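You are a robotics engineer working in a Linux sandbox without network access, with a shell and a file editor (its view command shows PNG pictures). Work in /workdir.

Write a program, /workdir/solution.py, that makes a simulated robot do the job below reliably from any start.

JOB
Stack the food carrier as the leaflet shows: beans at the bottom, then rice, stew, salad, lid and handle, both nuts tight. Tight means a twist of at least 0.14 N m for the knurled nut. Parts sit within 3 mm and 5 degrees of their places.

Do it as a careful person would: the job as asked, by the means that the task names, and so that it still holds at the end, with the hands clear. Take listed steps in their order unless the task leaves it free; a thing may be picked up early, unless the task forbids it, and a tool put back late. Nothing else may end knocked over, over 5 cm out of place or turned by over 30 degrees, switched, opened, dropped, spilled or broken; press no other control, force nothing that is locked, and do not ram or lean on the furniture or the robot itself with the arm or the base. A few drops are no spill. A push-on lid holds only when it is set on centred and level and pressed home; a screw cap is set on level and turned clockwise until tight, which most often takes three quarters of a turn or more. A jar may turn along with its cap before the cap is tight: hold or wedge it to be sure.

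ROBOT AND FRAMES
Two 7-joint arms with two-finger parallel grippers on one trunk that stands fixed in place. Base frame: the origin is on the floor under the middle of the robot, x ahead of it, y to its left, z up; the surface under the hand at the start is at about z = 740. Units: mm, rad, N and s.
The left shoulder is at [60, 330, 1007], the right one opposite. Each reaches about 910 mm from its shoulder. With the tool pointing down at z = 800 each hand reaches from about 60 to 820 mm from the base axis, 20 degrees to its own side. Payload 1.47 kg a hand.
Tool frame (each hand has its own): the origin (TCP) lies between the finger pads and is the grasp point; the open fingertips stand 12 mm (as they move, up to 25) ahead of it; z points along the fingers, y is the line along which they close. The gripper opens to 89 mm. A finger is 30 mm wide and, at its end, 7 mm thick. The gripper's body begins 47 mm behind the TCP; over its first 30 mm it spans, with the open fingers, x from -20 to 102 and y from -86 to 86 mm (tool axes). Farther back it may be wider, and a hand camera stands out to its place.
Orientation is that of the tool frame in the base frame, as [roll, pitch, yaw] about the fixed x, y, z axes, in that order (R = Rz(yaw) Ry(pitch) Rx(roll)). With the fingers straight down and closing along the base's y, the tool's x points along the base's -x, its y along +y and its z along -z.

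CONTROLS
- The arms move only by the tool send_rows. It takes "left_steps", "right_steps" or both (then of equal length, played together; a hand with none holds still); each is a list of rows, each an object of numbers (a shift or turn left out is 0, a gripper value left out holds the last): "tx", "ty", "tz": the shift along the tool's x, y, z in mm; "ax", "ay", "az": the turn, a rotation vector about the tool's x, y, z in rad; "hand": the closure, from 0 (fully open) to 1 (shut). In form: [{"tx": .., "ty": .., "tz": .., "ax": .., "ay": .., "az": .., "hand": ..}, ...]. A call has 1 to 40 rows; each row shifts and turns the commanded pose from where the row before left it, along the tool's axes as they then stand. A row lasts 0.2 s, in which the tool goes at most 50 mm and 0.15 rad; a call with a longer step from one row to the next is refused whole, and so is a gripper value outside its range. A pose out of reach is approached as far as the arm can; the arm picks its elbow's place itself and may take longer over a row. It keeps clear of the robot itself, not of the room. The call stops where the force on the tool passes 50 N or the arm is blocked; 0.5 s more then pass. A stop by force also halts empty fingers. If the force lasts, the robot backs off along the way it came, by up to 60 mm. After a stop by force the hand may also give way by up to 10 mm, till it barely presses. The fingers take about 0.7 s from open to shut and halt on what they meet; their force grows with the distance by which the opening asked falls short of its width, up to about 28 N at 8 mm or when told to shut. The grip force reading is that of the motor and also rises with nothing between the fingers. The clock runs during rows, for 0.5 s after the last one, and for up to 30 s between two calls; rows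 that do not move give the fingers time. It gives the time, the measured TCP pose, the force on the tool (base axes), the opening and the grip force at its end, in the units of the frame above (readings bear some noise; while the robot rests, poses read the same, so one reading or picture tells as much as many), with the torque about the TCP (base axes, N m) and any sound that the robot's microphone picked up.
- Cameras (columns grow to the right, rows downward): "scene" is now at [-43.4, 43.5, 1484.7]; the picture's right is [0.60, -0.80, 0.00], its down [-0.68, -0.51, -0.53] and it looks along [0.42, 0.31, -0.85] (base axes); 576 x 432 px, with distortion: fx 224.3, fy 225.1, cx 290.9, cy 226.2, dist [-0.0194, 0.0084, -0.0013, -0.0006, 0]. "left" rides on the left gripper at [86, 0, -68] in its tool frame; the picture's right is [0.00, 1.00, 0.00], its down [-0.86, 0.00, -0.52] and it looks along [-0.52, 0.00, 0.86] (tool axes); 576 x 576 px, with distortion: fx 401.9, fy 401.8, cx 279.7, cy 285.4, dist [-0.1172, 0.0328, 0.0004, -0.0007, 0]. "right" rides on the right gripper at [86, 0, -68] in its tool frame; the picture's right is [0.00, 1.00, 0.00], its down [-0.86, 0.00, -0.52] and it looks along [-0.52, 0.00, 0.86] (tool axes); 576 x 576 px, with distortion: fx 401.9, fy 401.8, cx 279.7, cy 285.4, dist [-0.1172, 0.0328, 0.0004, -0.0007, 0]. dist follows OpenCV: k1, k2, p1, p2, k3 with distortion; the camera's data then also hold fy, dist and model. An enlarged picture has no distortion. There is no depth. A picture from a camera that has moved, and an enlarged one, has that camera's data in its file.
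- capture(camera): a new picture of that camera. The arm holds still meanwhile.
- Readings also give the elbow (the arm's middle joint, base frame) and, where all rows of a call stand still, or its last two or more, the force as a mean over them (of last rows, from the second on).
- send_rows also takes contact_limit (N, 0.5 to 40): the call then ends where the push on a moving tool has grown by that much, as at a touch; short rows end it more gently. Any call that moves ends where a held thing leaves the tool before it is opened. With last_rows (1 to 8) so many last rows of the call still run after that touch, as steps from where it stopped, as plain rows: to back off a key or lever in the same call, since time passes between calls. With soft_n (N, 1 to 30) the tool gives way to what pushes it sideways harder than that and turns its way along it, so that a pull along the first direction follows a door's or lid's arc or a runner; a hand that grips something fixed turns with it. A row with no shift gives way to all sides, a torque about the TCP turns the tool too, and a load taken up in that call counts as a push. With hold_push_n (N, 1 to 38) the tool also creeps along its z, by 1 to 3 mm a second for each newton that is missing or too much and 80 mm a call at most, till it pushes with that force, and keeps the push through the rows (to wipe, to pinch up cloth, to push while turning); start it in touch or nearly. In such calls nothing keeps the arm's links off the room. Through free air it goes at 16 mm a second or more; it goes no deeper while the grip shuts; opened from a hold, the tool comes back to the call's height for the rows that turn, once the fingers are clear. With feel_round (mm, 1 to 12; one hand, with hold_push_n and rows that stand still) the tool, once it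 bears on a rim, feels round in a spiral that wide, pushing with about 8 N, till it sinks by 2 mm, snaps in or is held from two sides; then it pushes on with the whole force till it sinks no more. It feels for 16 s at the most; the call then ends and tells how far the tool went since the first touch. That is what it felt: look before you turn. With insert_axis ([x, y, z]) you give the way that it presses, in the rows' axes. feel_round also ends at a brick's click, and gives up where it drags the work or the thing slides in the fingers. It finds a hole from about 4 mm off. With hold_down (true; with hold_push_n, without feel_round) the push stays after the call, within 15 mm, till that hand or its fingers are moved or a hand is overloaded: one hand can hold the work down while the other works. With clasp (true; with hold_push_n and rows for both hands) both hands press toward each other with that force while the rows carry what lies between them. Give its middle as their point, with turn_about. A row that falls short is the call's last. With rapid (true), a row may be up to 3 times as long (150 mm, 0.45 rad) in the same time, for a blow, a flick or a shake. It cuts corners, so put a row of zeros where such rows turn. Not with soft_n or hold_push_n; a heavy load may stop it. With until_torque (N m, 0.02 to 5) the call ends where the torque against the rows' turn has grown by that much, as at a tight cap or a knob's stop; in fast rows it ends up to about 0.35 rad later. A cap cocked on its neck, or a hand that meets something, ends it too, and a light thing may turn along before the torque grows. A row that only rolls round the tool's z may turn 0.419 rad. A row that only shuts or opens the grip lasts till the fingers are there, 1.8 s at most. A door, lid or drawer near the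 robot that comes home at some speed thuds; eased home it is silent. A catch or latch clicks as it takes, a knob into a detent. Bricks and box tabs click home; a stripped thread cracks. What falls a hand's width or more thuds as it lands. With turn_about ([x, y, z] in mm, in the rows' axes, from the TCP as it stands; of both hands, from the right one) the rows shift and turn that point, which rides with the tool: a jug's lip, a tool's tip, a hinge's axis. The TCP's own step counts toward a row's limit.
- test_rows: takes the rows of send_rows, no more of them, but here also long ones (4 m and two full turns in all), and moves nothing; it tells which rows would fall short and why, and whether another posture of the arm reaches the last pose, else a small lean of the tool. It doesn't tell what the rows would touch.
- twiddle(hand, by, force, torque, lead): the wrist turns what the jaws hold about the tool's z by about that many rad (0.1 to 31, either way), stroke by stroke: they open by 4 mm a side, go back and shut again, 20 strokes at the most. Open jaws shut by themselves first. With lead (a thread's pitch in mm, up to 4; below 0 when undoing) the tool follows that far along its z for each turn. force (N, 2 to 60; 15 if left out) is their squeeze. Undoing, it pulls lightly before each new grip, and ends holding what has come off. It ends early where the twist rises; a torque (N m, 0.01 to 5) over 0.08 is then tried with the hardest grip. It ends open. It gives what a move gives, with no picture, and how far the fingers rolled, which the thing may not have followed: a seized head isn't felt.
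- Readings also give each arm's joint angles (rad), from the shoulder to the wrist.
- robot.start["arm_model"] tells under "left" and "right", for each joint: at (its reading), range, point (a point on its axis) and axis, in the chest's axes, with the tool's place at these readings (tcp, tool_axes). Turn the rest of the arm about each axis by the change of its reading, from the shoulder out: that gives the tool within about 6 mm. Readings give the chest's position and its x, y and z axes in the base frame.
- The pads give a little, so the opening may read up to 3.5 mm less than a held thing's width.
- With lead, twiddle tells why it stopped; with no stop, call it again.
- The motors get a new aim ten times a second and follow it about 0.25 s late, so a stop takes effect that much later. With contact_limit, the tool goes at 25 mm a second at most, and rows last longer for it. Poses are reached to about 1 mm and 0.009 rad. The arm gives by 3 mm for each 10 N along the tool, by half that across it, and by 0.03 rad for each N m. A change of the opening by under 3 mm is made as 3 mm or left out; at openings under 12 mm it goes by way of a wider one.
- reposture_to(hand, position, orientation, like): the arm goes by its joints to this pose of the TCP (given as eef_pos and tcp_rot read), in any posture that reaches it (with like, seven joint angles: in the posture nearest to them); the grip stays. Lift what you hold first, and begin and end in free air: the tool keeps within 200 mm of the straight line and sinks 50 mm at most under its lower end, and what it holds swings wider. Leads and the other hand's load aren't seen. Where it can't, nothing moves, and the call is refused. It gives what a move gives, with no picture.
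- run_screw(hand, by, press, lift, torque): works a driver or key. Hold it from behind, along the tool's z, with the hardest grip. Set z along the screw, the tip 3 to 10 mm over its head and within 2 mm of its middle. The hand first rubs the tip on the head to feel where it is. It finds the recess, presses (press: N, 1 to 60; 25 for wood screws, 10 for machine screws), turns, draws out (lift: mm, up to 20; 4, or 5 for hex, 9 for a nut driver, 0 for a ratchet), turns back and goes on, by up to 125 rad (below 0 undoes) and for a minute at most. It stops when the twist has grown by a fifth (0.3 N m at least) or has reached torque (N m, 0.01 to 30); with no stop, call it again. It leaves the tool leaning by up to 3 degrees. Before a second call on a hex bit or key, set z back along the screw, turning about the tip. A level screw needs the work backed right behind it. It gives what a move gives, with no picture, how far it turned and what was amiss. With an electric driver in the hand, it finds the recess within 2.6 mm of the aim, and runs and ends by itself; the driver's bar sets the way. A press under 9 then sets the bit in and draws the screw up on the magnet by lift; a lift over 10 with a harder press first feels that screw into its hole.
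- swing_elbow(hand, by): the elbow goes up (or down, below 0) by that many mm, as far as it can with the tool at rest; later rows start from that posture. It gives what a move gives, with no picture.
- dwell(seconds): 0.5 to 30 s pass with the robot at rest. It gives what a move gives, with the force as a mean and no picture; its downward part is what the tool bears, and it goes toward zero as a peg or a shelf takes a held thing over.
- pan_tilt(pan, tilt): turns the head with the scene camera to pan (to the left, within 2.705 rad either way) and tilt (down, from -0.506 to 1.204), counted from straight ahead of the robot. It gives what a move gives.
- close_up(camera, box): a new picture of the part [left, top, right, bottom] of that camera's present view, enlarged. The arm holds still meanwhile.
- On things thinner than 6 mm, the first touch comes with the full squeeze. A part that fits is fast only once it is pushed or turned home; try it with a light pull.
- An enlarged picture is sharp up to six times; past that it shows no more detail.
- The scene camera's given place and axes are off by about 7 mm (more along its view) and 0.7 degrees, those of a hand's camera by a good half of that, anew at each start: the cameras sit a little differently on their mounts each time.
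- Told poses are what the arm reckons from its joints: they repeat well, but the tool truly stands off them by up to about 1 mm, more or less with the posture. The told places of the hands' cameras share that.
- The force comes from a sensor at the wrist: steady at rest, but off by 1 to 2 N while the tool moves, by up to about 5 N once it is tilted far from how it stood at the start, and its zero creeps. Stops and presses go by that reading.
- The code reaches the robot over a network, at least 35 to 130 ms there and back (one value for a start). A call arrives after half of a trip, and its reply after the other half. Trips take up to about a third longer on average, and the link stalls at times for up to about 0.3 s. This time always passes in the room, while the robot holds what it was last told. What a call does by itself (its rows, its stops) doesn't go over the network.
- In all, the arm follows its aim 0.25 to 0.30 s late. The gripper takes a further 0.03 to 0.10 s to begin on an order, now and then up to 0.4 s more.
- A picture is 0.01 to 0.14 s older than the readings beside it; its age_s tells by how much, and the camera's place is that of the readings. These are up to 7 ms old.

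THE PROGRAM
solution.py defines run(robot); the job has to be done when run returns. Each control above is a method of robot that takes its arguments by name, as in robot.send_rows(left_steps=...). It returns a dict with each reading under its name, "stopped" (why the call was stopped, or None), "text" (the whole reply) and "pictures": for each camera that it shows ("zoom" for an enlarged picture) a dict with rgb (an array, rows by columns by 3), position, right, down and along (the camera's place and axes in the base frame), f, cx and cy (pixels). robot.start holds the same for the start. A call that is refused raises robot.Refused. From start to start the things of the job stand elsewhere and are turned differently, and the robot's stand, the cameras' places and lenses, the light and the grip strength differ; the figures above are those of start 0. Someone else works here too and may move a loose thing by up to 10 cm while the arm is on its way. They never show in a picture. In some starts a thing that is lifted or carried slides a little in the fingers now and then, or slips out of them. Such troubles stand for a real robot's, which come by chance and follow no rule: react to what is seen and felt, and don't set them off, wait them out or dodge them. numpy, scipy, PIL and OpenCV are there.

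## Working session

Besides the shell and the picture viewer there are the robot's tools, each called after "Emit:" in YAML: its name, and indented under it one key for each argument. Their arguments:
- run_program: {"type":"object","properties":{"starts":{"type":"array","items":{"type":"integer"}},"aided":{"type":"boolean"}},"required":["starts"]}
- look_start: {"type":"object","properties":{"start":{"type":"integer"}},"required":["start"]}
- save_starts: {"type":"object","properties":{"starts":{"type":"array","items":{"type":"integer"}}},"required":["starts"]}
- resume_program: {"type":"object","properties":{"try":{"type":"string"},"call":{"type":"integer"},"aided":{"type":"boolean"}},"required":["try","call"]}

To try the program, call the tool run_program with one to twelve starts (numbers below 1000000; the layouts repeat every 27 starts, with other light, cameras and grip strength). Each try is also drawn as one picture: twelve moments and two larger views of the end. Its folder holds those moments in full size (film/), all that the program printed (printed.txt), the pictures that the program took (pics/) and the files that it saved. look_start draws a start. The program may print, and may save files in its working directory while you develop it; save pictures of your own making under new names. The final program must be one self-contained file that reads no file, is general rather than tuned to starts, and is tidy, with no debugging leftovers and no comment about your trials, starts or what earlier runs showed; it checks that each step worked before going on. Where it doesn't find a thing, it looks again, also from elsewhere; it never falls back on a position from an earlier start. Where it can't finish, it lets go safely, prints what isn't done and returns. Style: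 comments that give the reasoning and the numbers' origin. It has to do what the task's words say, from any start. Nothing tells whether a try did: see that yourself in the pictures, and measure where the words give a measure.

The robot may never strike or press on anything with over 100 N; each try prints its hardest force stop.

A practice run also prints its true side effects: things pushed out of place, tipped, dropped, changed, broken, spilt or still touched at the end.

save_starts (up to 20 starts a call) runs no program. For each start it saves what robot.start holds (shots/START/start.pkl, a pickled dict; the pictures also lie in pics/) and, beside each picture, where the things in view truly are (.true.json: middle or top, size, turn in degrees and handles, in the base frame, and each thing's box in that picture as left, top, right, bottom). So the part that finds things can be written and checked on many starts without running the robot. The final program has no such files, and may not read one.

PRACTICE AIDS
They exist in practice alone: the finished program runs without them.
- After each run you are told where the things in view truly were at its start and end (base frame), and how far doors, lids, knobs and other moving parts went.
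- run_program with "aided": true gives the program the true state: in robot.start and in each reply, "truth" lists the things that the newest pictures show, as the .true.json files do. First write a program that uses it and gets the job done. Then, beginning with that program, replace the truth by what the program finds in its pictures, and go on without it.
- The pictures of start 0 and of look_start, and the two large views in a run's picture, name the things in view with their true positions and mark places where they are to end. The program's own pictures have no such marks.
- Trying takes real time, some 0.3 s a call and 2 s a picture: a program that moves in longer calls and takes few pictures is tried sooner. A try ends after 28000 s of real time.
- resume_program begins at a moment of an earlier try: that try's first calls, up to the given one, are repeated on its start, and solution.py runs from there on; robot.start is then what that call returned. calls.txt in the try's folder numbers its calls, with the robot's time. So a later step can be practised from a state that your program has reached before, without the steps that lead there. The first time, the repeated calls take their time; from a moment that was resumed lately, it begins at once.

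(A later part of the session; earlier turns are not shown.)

View /workdir/runs/037_start453/film.png

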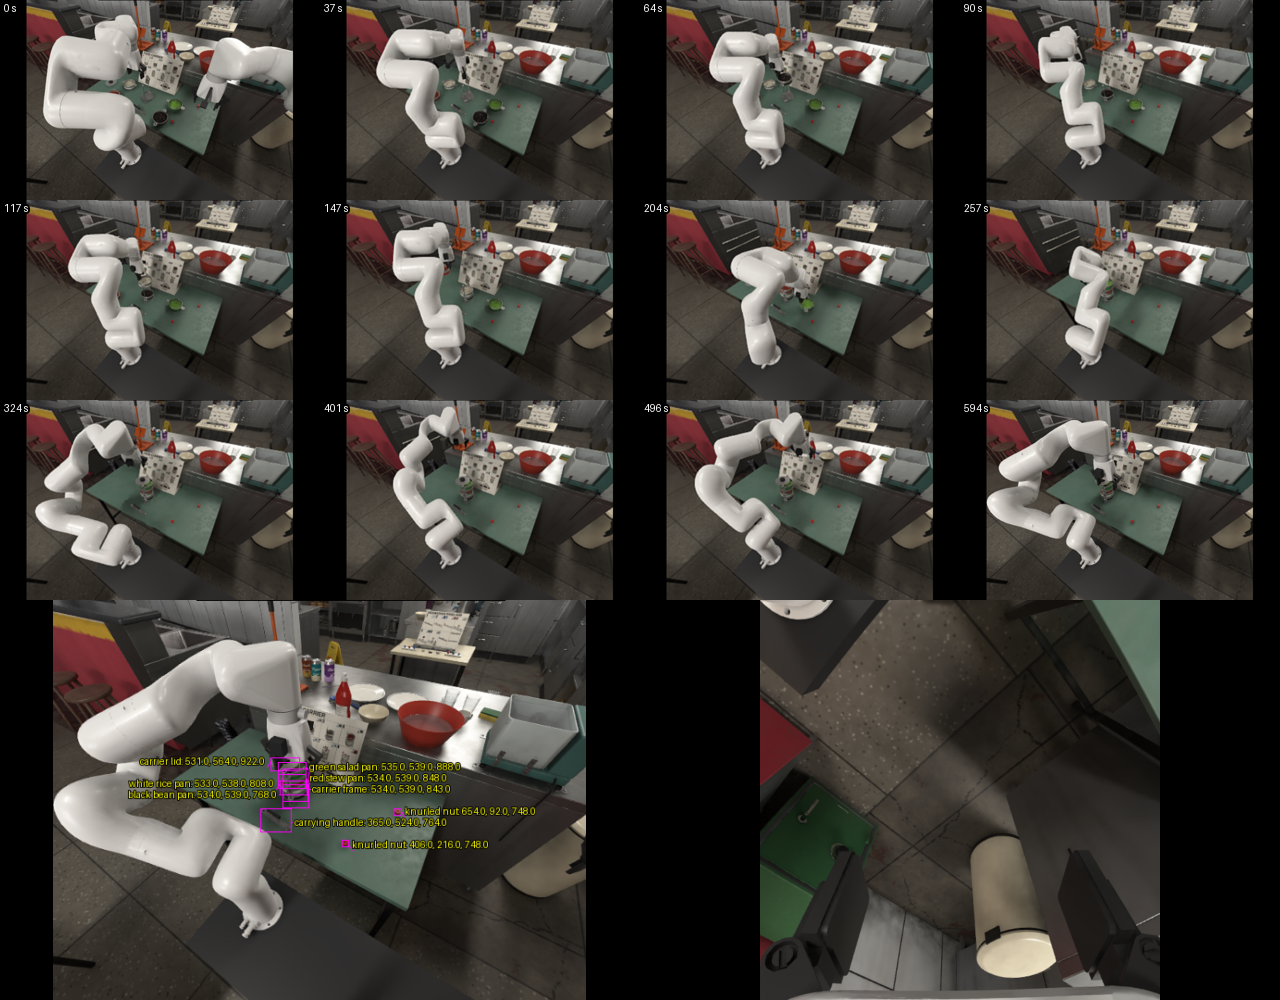

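```bash
cd /workdir; ls; ls src dev; wc -l src/*; cat build.sh; ls runs/037_start453/pics | grep png | tr '\n' ' '; cat runs/037_start453/calls.txt | awk '{printf "%s:%s ", $1, $4}' | fold -w 200
```

```text
build.sh
dev
mont.py
pics
runs
shots
sol_032.py
solution.py
src
src_v1
src_v2
src_v3
src_v4
src_v5
src_v6
start0
tab.py
tab2.py
dev:
b1.py
b2.py
b3.py
base.py
crop.py
e1.py
e10.py
e12.py
e13.py
e14.py
e2.py
e3.py
e4.py
e5.py
e6.py
e7.py
e8.py
e8p.py
e9.py
ed.py
h1.py
h2.py
hook.py
kin0.py
lib.py
mv.py
plot.py
q1.py
q2.py
q3.py
rel.py
rel2.py
s1.py
slips.py
sum.py
t1.py
t10.py
t11.py
t12.py
t13.py
t2.py
t3.py
t4.py
t5.py
t6.py
t7.py
t8.py
t9.py
tr.py
u1.py
u2.py
u3.py
u4.py
u5.py
u6.py
u7.py
u8.py
u9.py
vis0.py
x1.pkl
x2.pkl
z1.py
z2.py
z3.py

src:
p1.py
p2.py
p3.py
p4.py
  397 src/p1.py
  521 src/p2.py
  225 src/p3.py
  852 src/p4.py
 1995 total
#!/bin/sh
# build.sh [extra files]: solution.py = src + extras
cd /workdir; cat src/p1.py src/p2.py src/p3.py src/p4.py "$@" > solution.py; cd /tmp && python3 -c "import sys; sys.path.insert(0,'/workdir'); sys.dont_write_bytecode=True; import solution"; wc -l /workdir/solution.py
000_left.png 000_right.png 000_scene.png 005_left.png 007_left.png 010_left.png 013_left.png 015_left.png 018_left.png 020_left.png 021_zoom.png 022_zoom.png 025_left.png 027_left.png 034_left.png 036_left.png 039_left.png 041_left.png 042_zoom.png 045_left.png 047_left.png 049_left.png 052_left.png 060_left.png 061_zoom.png 062_zoom.png 065_left.png 067_left.png 074_left.png 077_left.png 079_left.png 082_left.png 083_zoom.png 085_left.png 087_left.png 090_left.png 098_left.png 099_zoom.png 100_zoom.png 102_left.png 104_left.png 111_left.png 113_left.png 116_left.png 118_left.png 119_zoom.png 121_left.png 124_left.png 131_left.png 132_zoom.png 133_zoom.png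 135_left.png 137_left.png 140_left.png 141_zoom.png 142_zoom.png 144_left.png 146_left.png 149_left.png 155_left.png 158_left.png 160_left.png 162_left.png 163_zoom.png 165_left.png 168_left.png 174_left.png 175_zoom.png 176_zoom.png 179_left.png 181_left.png 187_left.png 190_left.png 195_left.png 197_left.png 199_left.png 206_left.png 208_left.png 210_left.png 214_left.png 215_zoom.png 216_zoom.png 218_left.png 220_left.png 222_left.png 224_left.png 226_left.png 229_left.png 231_left.png 233_left.png 235_left.png 237_left.png 240_left.png 241_zoom.png 242_zoom.png 244_left.png 246_left.png 248_left.png 250_left.png 252_left.png 254_left.png 257_left.png 259_left.png 261_left.png 263_left.png 266_left.png 267_zoom.png 268_zoom.png 270_left.png 272_left.png 274_left.png 276_left.png 278_left.png 280_left.png 283_left.png 285_left.png 289_left.png 291_left.png 294_left.png 295_zoom.png 296_zoom.png 298_left.png 300_left.png 302_left.png 304_left.png 306_left.png 308_left.png 310_left.png 313_left.png 315_left.png 317_left.png 319_left.png 320_zoom.png 321_zoom.png 323_left.png 325_left.png 327_left.png 330_left.png 332_left.png 334_left.png 336_left.png 338_left.png 340_left.png 342_left.png 345_left.png 346_zoom.png 347_zoom.png 349_left.png 351_left.png 353_left.png 355_left.png 357_left.png 359_left.png 361_left.png 363_left.png 368_left.png 370_left.png 372_left.png 373_zoom.png 374_zoom.png 376_left.png 378_left.png 381_left.png 383_left.png 385_left.png 387_left.png 389_left.png 391_left.png 393_left.png 395_left.png 397_left.png 398_zoom.png 399_zoom.png 402_left.png 404_left.png 406_left.png 408_left.png 410_left.png 412_left.png 414_left.png 416_left.png 418_left.png 421_left.png 423_left.png 424_zoom.png 425_zoom.png 427_left.png 429_left.png 431_left.png 433_left.png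 435_left.png 437_left.png 439_left.png 441_left.png 446_left.png 448_left.png 1:send_rows 2:send_rows 3:send_rows 4:capture 5:send_rows 6:capture 7:send_rows 8:capture 9:send_rows 10:capture 11:send_rows 12:capture 13:send_rows 14:capture 15:send_rows 16:capture 17:close_up 18:
close_up 19:send_rows 20:capture 21:send_rows 22:capture 23:send_rows 24:send_rows 25:send_rows 26:send_rows 27:send_rows 28:capture 29:send_rows 30:capture 31:send_rows 32:capture 33:send_rows 34:cap
ture 35:close_up 36:send_rows 37:capture 38:send_rows 39:capture 40:send_rows 41:capture 42:send_rows 43:capture 44:send_rows 45:send_rows 46:send_rows 47:send_rows 48:send_rows 49:capture 50:close_up
 51:close_up 52:send_rows 53:capture 54:send_rows 55:capture 56:send_rows 57:send_rows 58:send_rows 59:send_rows 60:send_rows 61:capture 62:send_rows 63:capture 64:send_rows 65:capture 66:send_rows 67
:capture 68:close_up 69:send_rows 70:capture 71:send_rows 72:capture 73:send_rows 74:capture 75:send_rows 76:send_rows 77:send_rows 78:send_rows 79:send_rows 80:capture 81:close_up 82:close_up 83:send
_rows 84:capture 85:send_rows 86:capture 87:send_rows 88:send_rows 89:send_rows 90:send_rows 91:send_rows 92:capture 93:send_rows 94:capture 95:send_rows 96:capture 97:send_rows 98:capture 99:close_up
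 100:send_rows 101:capture 102:send_rows 103:capture 104:send_rows 105:send_rows 106:send_rows 107:send_rows 108:send_rows 109:capture 110:close_up 111:close_up 112:send_rows 113:capture 114:send_rows
 115:capture 116:send_rows 117:capture 118:close_up 119:close_up 120:send_rows 121:capture 122:send_rows 123:capture 124:send_rows 125:capture 126:send_rows 127:send_rows 128:send_rows 129:send_rows 1
30:send_rows 131:capture 132:send_rows 133:capture 134:send_rows 135:capture 136:send_rows 137:capture 138:close_up 139:send_rows 140:capture 141:send_rows 142:capture 143:send_rows 144:send_rows 145:
send_rows 146:send_rows 147:send_rows 148:capture 149:close_up 150:close_up 151:send_rows 152:capture 153:send_rows 154:capture 155:send_rows 156:send_rows 157:send_rows 158:send_rows 159:send_rows 16
0:capture 161:send_rows 162:capture 163:send_rows 164:send_rows 165:send_rows 166:send_rows 167:capture 168:send_rows 169:capture 170:send_rows 171:capture 172:send_rows 173:send_rows 174:send_rows 17
5:send_rows 176:send_rows 177:capture 178:send_rows 179:capture 180:send_rows 181:capture 182:send_rows 183:send_rows 184:capture 185:close_up 186:close_up 187:send_rows 188:capture 189:send_rows 190:
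capture 191:send_rows 192:capture 193:send_rows 194:capture 195:send_rows 196:capture 197:send_rows 198:capture 199:send_rows 200:capture 201:send_rows 202:capture 203:send_rows 204:capture 205:send_r
ows 206:capture 207:send_rows 208:capture 209:close_up 210:close_up 211:send_rows 212:capture 213:send_rows 214:capture 215:send_rows 216:capture 217:send_rows 218:capture 219:send_rows 220:capture 22
1:send_rows 222:capture 223:send_rows 224:capture 225:send_rows 226:capture 227:send_rows 228:capture 229:send_rows 230:capture 231:send_rows 232:capture 233:close_up 234:close_up 235:send_rows 236:ca
pture 237:send_rows 238:capture 239:send_rows 240:capture 241:send_rows 242:capture 243:send_rows 244:capture 245:send_rows 246:capture 247:send_rows 248:capture 249:send_rows 250:capture 251:send_row
s 252:reposture_to 253:send_rows 254:capture 255:send_rows 256:capture 257:send_rows 258:capture 259:close_up 260:close_up 261:send_rows 262:capture 263:send_rows 264:capture 265:send_rows 266:capture
 267:send_rows 268:capture 269:send_rows 270:capture 271:send_rows 272:capture 273:send_rows 274:capture 275:send_rows 276:capture 277:send_rows 278:capture 279:send_rows 280:capture 281:send_rows 282
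:capture 283:close_up 284:close_up 285:send_rows 286:capture 287:send_rows 288:capture 289:send_rows 290:capture 291:send_rows 292:capture 293:send_rows 294:capture 295:send_rows 296:capture 297:send_
rows 298:capture 299:send_rows 300:capture 301:send_rows 302:capture 303:send_rows 304:capture 305:send_rows 306:capture 307:close_up 308:close_up 309:send_rows 310:capture 311:send_rows 312:capture 3
13:send_rows 314:capture 315:send_rows 316:capture 317:send_rows 318:capture 319:send_rows 320:capture 321:send_rows 322:capture 323:send_rows 324:capture 325:send_rows 326:reposture_to 327:send_rows 
328:capture 329:send_rows 330:capture 331:send_rows 332:capture 333:close_up 334:close_up 335:send_rows 336:capture 337:send_rows 338:capture 339:send_rows 340:capture 341:send_rows 342:capture 343:se
nd_rows 344:capture 345:send_rows 346:capture 347:send_rows 348:capture 349:send_rows 350:capture 351:send_rows 352:capture 353:send_rows 354:capture 355:send_rows 356:capture 357:close_up 358:close_u
p 359:send_rows 360:capture 361:send_rows 362:capture 363:send_rows 364:capture 365:send_rows 366:capture 367:send_rows 368:capture 369:send_rows 370:capture 371:send_rows 372:capture 373:send_rows 37
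4:capture 375:send_rows 376:capture 377:send_rows 378:capture 379:send_rows 380:capture 381:close_up 382:close_up 383:send_rows 384:capture 385:send_rows 386:capture 387:send_rows 388:capture 389:send
_rows 390:capture 391:send_rows 392:capture 393:send_rows 394:capture 395:send_rows 396:capture 397:send_rows 398:capture 399:send_rows 400:reposture_to 401:send_rows 402:capture 403:send_rows 404:cap
ture 405:send_rows 
```

```bash
cd /workdir; cat src/p1.py
```

```text
"""Stack the food carrier: four pans, lid, handle and two knurled nuts.

The left hand does the work and its camera does all the measuring: the parts'
outlines are matched to the edges in its pictures.  Units are mm, rad and N.
"""
import cv2
import numpy as np
from scipy.spatial.transform import Rotation

# ---------------------------------------------------------------- the parts
# Sizes of the parts, measured in enlarged pictures.  A part's origin is the
# middle of its underside; its x runs through the two holes or rods.
TABLE = 740.0                     # height of the top, from the task
RIM_IN, RIM_OUT = 55.35, 58.0     # radii of the rim, of pans and dish alike
PAN_HEIGHT, EAR_TOP = 46.0, 39.2
FOOD_TOP = 28.0                   # the food lies 18 mm under the rim
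DISH_FLOOR, DISH_RIM = 5.0, 11.0
PAN_PITCH = 40.0                  # a pan's foot sinks 6 mm into the one below
ROD_X, ROD_RADIUS, ROD_TOP = 72.0, 3.0, 206.0
HOLE_RADIUS = 4.5                 # so a hole has 1.5 mm of play on a rod
LID_RADIUS, LID_EDGE, LID_FACE = 58.9, 8.0, 10.5
KNOB_RADIUS, KNOB_TOP = 21.0, 23.0
STRAP_END, STRAP_TOP = 86.0, 5.0
BAR_Z, BAR_RADIUS, BAR_END = 40.3, 7.9, 36.0
POST_X, POST_RADIUS = 29.0, 3.0   # the handle's bar stands on two posts
NUT_RADIUS, NUT_TOP, NUT_SHOULDER = 12.3, 16.0, 4.0
# The leaflet is an A3 sheet that leans back from its foot, on a prop.
LEAFLET_SIDE, LEAFLET_RIDGE, LEAFLET_PROP = 210.0, np.array([134.0, 0, 265.0]), 193.0
PANS = ("beans", "rice", "stew", "salad")                       # bottom first
# How far over a part's underside its holes begin.
HOLE_Z = {**{name: EAR_TOP - 3 for name in PANS}, "handle": 0.0, "nut": 0.0}

# ---------------------------------------------------------------- geometry
UP = np.array([0.0, 0.0, 1.0])
DOWN = np.diag([1.0, -1.0, -1.0])     # fingers down, camera toward the base's x


def turn(vector):
    return Rotation.from_rotvec(vector).as_matrix()


def turn_vector(matrix):
    return Rotation.from_matrix(matrix).as_rotvec()


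def turn_z(angle):
    c, s = np.cos(angle), np.sin(angle)
    return np.array([[c, -s, 0.0], [s, c, 0.0], [0.0, 0.0, 1.0]])


def heading(angle):
    return np.array([np.cos(angle), np.sin(angle), 0.0])


def bearing(vector):
    return float(np.arctan2(vector[1], vector[0]))


def wrap(angle, period=2 * np.pi):
    return (angle + period / 2) % period - period / 2


def length(vector):
    return np.linalg.norm(vector, axis=-1)


def apart(a, b):
    """Distance of two points as seen from above."""
    return length(np.asarray(a)[..., :2] - np.asarray(b)[..., :2])


class Pose:
    """A place p and axes R (as columns)."""

    def __init__(self, p, R):
        self.p, self.R = np.array(p, float), np.array(R, float)

    def __matmul__(self, other):
        return Pose(self.place(other.p), self.R @ other.R)

    def inverse(self):
        return Pose(-self.R.T @ self.p, self.R.T)

    def place(self, points):
        return np.asarray(points, float) @ self.R.T + self.p

    def local(self, points):
        return (np.asarray(points, float) - self.p) @ self.R

    def shifted(self, by):
        return Pose(self.p + by, self.R)

    def raised(self, by):
        return self.shifted(by * UP)

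    def backed(self, by):
        """Drawn back along its own z."""
        return self.shifted(-by * self.R[:, 2])

    def at_height(self, z):
        return self.raised(z - self.p[2])

    def nudged(self, step):
        """Shifted by step[:3] and turned in place by step[3:], in base axes."""
        return Pose(self.p + step[:3], turn(step[3:]) @ self.R)

    def step_to(self, other):
        return np.append(other.p - self.p, turn_vector(other.R @ self.R.T))

    @property
    def yaw(self):
        return bearing(self.R[:, 0])

    @property
    def tilt(self):
        """Angle between the z axis and the plumb line, up or down."""
        return float(np.arccos(min(1.0, abs(self.R[2, 2]))))


def standing(xy, yaw=0.0, z=TABLE):
    return Pose([xy[0], xy[1], z], turn_z(yaw))


# A handle that has fallen over rests on an edge of its strap and on its bar,
# which here lies over the origin.
ON_ITS_SIDE = Pose([0, 39.9, 13.6], turn([np.radians(98), 0, 0]))


def has_fallen(pose):
    return pose.tilt > 1.0


# ---------------------------------------------------------------- outlines
# An outline is a list of points on a part's edges with their tangents, as an
# array of n x 2 x 3.  It depends on the eye's place (in the part's frame),
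# since round things show another silhouette from each side.
def arc(centre, radius, count, start=0.0, end=2 * np.pi):
    a = start + (end - start) * (np.arange(count) + 0.5) / count
    c, s, zero = np.cos(a), np.sin(a), 0 * a
    return np.stack([centre + radius * np.stack([c, s, zero], 1),
                     np.stack([-s, c, zero], 1)], 1)


def half_ring(centre, radius, count, eye, far):
    middle = bearing(eye - centre) + (np.pi if far else 0.0)
    return arc(np.array(centre, float), radius, count, middle - 1.4, middle + 1.4)


def line(a, b, count):
    a, b = np.array(a, float), np.array(b, float)
    points = a + (b - a) * (np.arange(count)[:, None] + 0.5) / count
    return np.stack([points, np.tile((b - a) / length(b - a), (count, 1))], 1)


def flanks(a, b, radius, count, eye):
    """The two silhouette lines of a cylinder from a to b."""
    a, b = np.array(a, float), np.array(b, float)
    axis = (b - a) / length(b - a)
    out = eye - a - axis * ((eye - a) @ axis)
    distance = max(length(out), 1.01 * radius)
    out, k = out / distance, radius / distance
    offsets = [radius * (k * out + side * np.sqrt(1 - k * k) * np.cross(axis, out))
               for side in (1, -1)]
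    return np.vstack([line(a + o, b + o, count) for o in offsets])


def drum(radius, bottom, top, count, eye):
    """The silhouette of an upright cylinder: its foot wherever its side shows, else its top."""
    ring = arc([0, 0, top], radius, count)
    ring[ring[:, 0, :2] @ eye[:2] > radius ** 2, 0, 2] = bottom
    if apart(eye, [0, 0]) < 0.3 * (eye[2] - top):
        return ring
    return np.vstack([ring, flanks([0, 0, bottom], [0, 0, top], radius, 4, eye)])


def chamfered_end(radius, chamfer, count, eye):
    """The end, at the origin, of a cylinder below it: its flat face and its silhouette."""
    face, shoulder = arc([0, 0, 0], radius - chamfer, count), arc([0, 0, -chamfer], radius, count)
    outward = np.cross(face[:, 1], UP)

    def seen(ring, normals):
        return ((eye - ring[:, 0]) * normals).sum(1) > 0

    return np.vstack([face[seen(face, UP) | seen(face, outward + UP)],
                      shoulder[seen(shoulder, outward + UP) != seen(shoulder, outward)]])


def tabs(root, tip, half_width, corner, z, count):
    """Two flat tabs with rounded corners, one toward each end of the x axis."""
    one = np.vstack([piece for side in (1, -1) for piece in (
        line([root, side * half_width, z], [tip - corner, side * half_width, z], count),
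        arc([tip - corner, side * (half_width - corner), z], corner, 8, 0, side * np.pi / 2))])
    return np.vstack([one, one * [-1, -1, 1]])


def holes(z, radius):
    return np.vstack([arc([side * ROD_X, 0, z], radius, 16) for side in (1, -1)])


def rim(z, eye):
    # Outside, the rim is chamfered by 1 mm; a flat line of sight passes over that.
    outer, top = arc([0, 0, z - 1], RIM_OUT, 64), arc([0, 0, z], RIM_OUT - 1.05, 64)
    flat = RIM_OUT - outer[:, 0, :2] @ eye[:2] / RIM_OUT > eye[2] - z
    outer[flat] = top[flat]
    return np.vstack([arc([0, 0, z], RIM_IN, 80), outer])


def sighted_at(edges, eye, z):
    """Where the lines of sight to these edges pass the height z."""
    points = edges[:, 0]
    return (points + (z - points[:, 2:]) / (eye[2] - points[:, 2:]) * (eye - points))[:, :2]


def past_rim(edges, eye, z):
    """Those edges outside a vessel that its rim, at height z, doesn't hide."""
    return edges[length(sighted_at(edges, eye, z)) > RIM_OUT + 1]


PAN_EARS = np.vstack([tabs(60, 85, 13.1, 11.3, EAR_TOP, 6), holes(EAR_TOP, HOLE_RADIUS + 0.2)])
FRAME_EARS = tabs(61, 85, 14.1, 12.5, 3.8, 5)
STRAP = tabs(0, STRAP_END, 13.1, 12.6, 0, 18)


def pan_outline(eye):
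    return np.vstack([rim(PAN_HEIGHT, eye), past_rim(PAN_EARS, eye, PAN_HEIGHT)])


def dish_outline(eye):
    return np.vstack([rim(DISH_RIM, eye), past_rim(FRAME_EARS, eye, DISH_RIM)])


def frame_outline(eye):
    return np.vstack([dish_outline(eye)] + [flanks([x, 0, 15], [x, 0, ROD_TOP], ROD_RADIUS, 38, eye)
                                            for x in (ROD_X, -ROD_X)])


def tip_outline(eye):
    """The last 10 mm of a rod, as an enlarged picture shows them."""
    radius = ROD_RADIUS - 0.05
    return np.vstack([chamfered_end(radius, 1.0, 32, eye), flanks([0, 0, -10], [0, 0, -1], radius, 8, eye)])


def lid_outline(eye):
    return np.vstack([arc([0, 0, LID_EDGE], LID_RADIUS, 80),
                      drum(KNOB_RADIUS - 0.1, LID_FACE, KNOB_TOP - 0.4, 44, eye)])


def past_bar(edges, eye):
    """Those edges under a handle's bar that it doesn't hide."""
    points = edges[:, 0]
    sight = eye - points
    across = np.maximum((sight[:, 1:] ** 2).sum(1), 1e-6)
    share = (([0, BAR_Z] - points[:, 1:]) * sight[:, 1:]).sum(1) / across
    nearest = points + share[:, None] * sight
    return edges[(share < 0) | (length(nearest[:, 1:] - [0, BAR_Z]) > BAR_RADIUS + 1)
                 | (abs(nearest[:, 0]) > BAR_END + 8)]


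def posts_and_bar(eye):
    edges = [flanks([2 - BAR_END, 0, BAR_Z], [BAR_END - 2, 0, BAR_Z], BAR_RADIUS, 16, eye)]
    for side in (1, -1):
        edges.append(posed_outline(lambda e: chamfered_end(BAR_RADIUS, 2.0, 24, e),
                                   Pose([side * BAR_END, 0, BAR_Z], turn([0, side * np.pi / 2, 0])), eye))
        if abs(eye[1]) > 1.5 * abs(eye[2]):      # from above, the posts hardly show
            x = side * POST_X
            edges.append(flanks([x, 0, 13], [x, 0, 31], POST_RADIUS, 14, eye))
    return np.vstack(edges)


def handle_outline(eye):
    """From any side, as the handle may have fallen over."""
    outward = np.cross(STRAP[:, 1], UP)
    outward *= np.sign((outward * STRAP[:, 0]).sum(1))[:, None]
    sight = eye - STRAP[:, 0]
    # A side of the strap shows both its edges once it is seen at 6 degrees or more.
    side_seen = (sight * outward).sum(1) > 0.1 * length(sight)
    near, far = (STRAP_TOP, 0.0) if eye[2] > STRAP_TOP / 2 else (0.0, STRAP_TOP)
    strap = [STRAP + [near * UP, 0 * UP], STRAP[side_seen] + [far * UP, 0 * UP]]
    if abs(eye[2]) > 0.5 * abs(eye[1]):
        strap.append(holes(near, HOLE_RADIUS - 0.2))
    return np.vstack([past_bar(np.vstack(strap), eye), posts_and_bar(eye)])


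def past_handle(edges, eye):
    """Those edges under a handle that it doesn't hide."""
    return past_bar(edges[abs(sighted_at(edges, eye, STRAP_TOP / 2)[:, 1]) > 16], eye)


def nut_outline(eye):
    return np.vstack([drum(NUT_RADIUS, NUT_SHOULDER, NUT_TOP - 0.7, 44, eye),
                      half_ring([0, 0, NUT_TOP - 0.4], 3.2, 8, eye, far=True),
                      half_ring([0, 0, NUT_TOP], 3.45, 8, eye, far=False)])


def posed_outline(outline, pose, eye):
    """A part's outline in the frame in which the part has this pose."""
    edges = outline(pose.local(eye))
    return np.stack([pose.place(edges[:, 0]), edges[:, 1] @ pose.R.T], 1)


OUTLINES = {"frame": frame_outline, "lid": lid_outline, "handle": handle_outline,
            "nut": nut_outline, **{name: pan_outline for name in PANS}}


def kind(name):
    """'nut 1' and 'nut 2' are both of the kind 'nut'."""
    return name.split()[0]


# ---------------------------------------------------------------- solids
FULL_OPENING = 88.8
FINGER_SIDE = 15.0                        # half a finger's width, and ...
CAMERA = np.array([86.0, 0.0, -68.0])     # ... the camera's place on the tool, from the task


def finger_reach(opening):
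    """How far the fingertips stand ahead of the TCP: they swing on an arc."""
    return float(np.interp(opening, [0, 27, 44, 62, 75, FULL_OPENING],
                           [24.7, 25.1, 24, 20.8, 17.3, 12.3]))


class Block:
    """A box between two values each of x, y and z, its upright edges rounded."""

    def __init__(self, x, y, z, rounding=0.0):
        spans = np.array([x, y, z], float)
        self.middle, self.half = spans.mean(1), abs(spans[:, 1] - spans[:, 0]) / 2
        self.core, self.rounding = self.half[:2] - rounding, rounding

    def gap(self, points):
        """The least distance from any of the points; 0 if one is inside."""
        out = abs(points - self.middle)
        beside = length(np.maximum(out[:, :2] - self.core, 0)) - self.rounding
        return np.hypot(np.maximum(beside, 0), np.maximum(out[:, 2] - self.half[2], 0)).min()

    def skin(self, step=14.0):
        """Points on the top and on the sides, `step` apart at the most."""
        axes = [np.linspace(-h, h, int(np.ceil(2 * h / step)) + 1) for h in self.half]
        grid = np.stack(np.meshgrid(*axes), -1).reshape(-1, 3)
        grid = grid[(abs(grid[:, :2]) == self.half[:2]).any(1) | (grid[:, 2] == self.half[2])]
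        core = np.clip(grid[:, :2], -self.core, self.core)
        out = grid[:, :2] - core
        grid[:, :2] = core + out * np.minimum(1, self.rounding / (length(out) + 1e-9))[:, None]
        return grid + self.middle


def cylinder(radius, z, x=0.0):
    return Block((x - radius, x + radius), (-radius, radius), z, radius)


def strip(z):
    """The strap, or a pair of ears."""
    return Block((-STRAP_END, STRAP_END), (-13.3, 13.3), z, 11)


def finger_shapes(opening, margin):
    """The fingers as their camera shows them: tip, shank, joint and two links.

    Each is the hull of two cuts across the tool's z, and each cut is given by
    its half width in x, its span in y and its z.
    """
    tip, y = finger_reach(opening), opening / 2
    shapes = [[(14.5, y, y + 6.5, tip), (14.5, y, y + 6.5, tip - 18)],
              [(14, y, y + 11.5, tip - 18), (14, y, y + 11.5, tip - 44)],
              [(12, y + 4, y + 16, tip - 41), (12, y + 2, y + 18, tip - 50)],
              [(8, y + 2, y + 17, tip - 45), (6, y + 2, y + 35, tip - 61)],
              [(6, y + 2, y + 35, tip - 61), (6, 8, 75, -80)]]
    return [np.array([[end * (half + margin), side * span, z + margin]
                      for half, inner, outer, z in cuts for end in (1, -1)
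                      for span in (inner - margin, outer + margin)])
            for cuts in shapes for side in (1, -1)]


def hand_blocks(opening):
    """Fingers, body, camera and wrist, in the tool frame: all that might knock."""
    tip, y = finger_reach(opening), opening / 2
    fingers = [Block((-16, 16), (side * y, side * (y + thick)), (tip - end, tip - start))
               for side in (1, -1)
               for thick, start, end in ((7, 0, 17), (12, 17, 42), (24, 41, 55), (45, 50, 72))]
    return fingers + [Block((-40, 40), (-62, 62), (-150, -55), 20),
                      Block((20, 103), (-17, 17), (-110, -50)), cylinder(55, (-300, -150))]


BLOCKS = {"frame": [cylinder(RIM_OUT, (0, DISH_RIM)), strip((0, 4))]
          + [cylinder(ROD_RADIUS, (0, ROD_TOP), side * ROD_X) for side in (1, -1)],
          "lid": [cylinder(LID_RADIUS, (0, LID_FACE)), cylinder(KNOB_RADIUS, (LID_FACE, KNOB_TOP))],
          "handle": [strip((0, STRAP_TOP)), Block((-BAR_END, BAR_END), (-BAR_RADIUS, BAR_RADIUS),
                                                  (STRAP_TOP, BAR_Z + BAR_RADIUS))],
          "nut": [cylinder(NUT_RADIUS, (0, NUT_TOP))],
          **{name: [cylinder(RIM_OUT, (0, PAN_HEIGHT)), strip((EAR_TOP - 3, EAR_TOP))]
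             for name in PANS}}
SKINS = {name: np.vstack([block.skin() for block in blocks]) for name, blocks in BLOCKS.items()}
SKINS["leaflet"] = np.array([foot + share * (LEAFLET_RIDGE - foot) + [0, y, 0]
                             for foot in np.array([[0, 0, 0], [LEAFLET_PROP, 0, 0]])
                             for share in np.linspace(0, 1, 16)
                             for y in np.linspace(-LEAFLET_SIDE, LEAFLET_SIDE, 22)])
```

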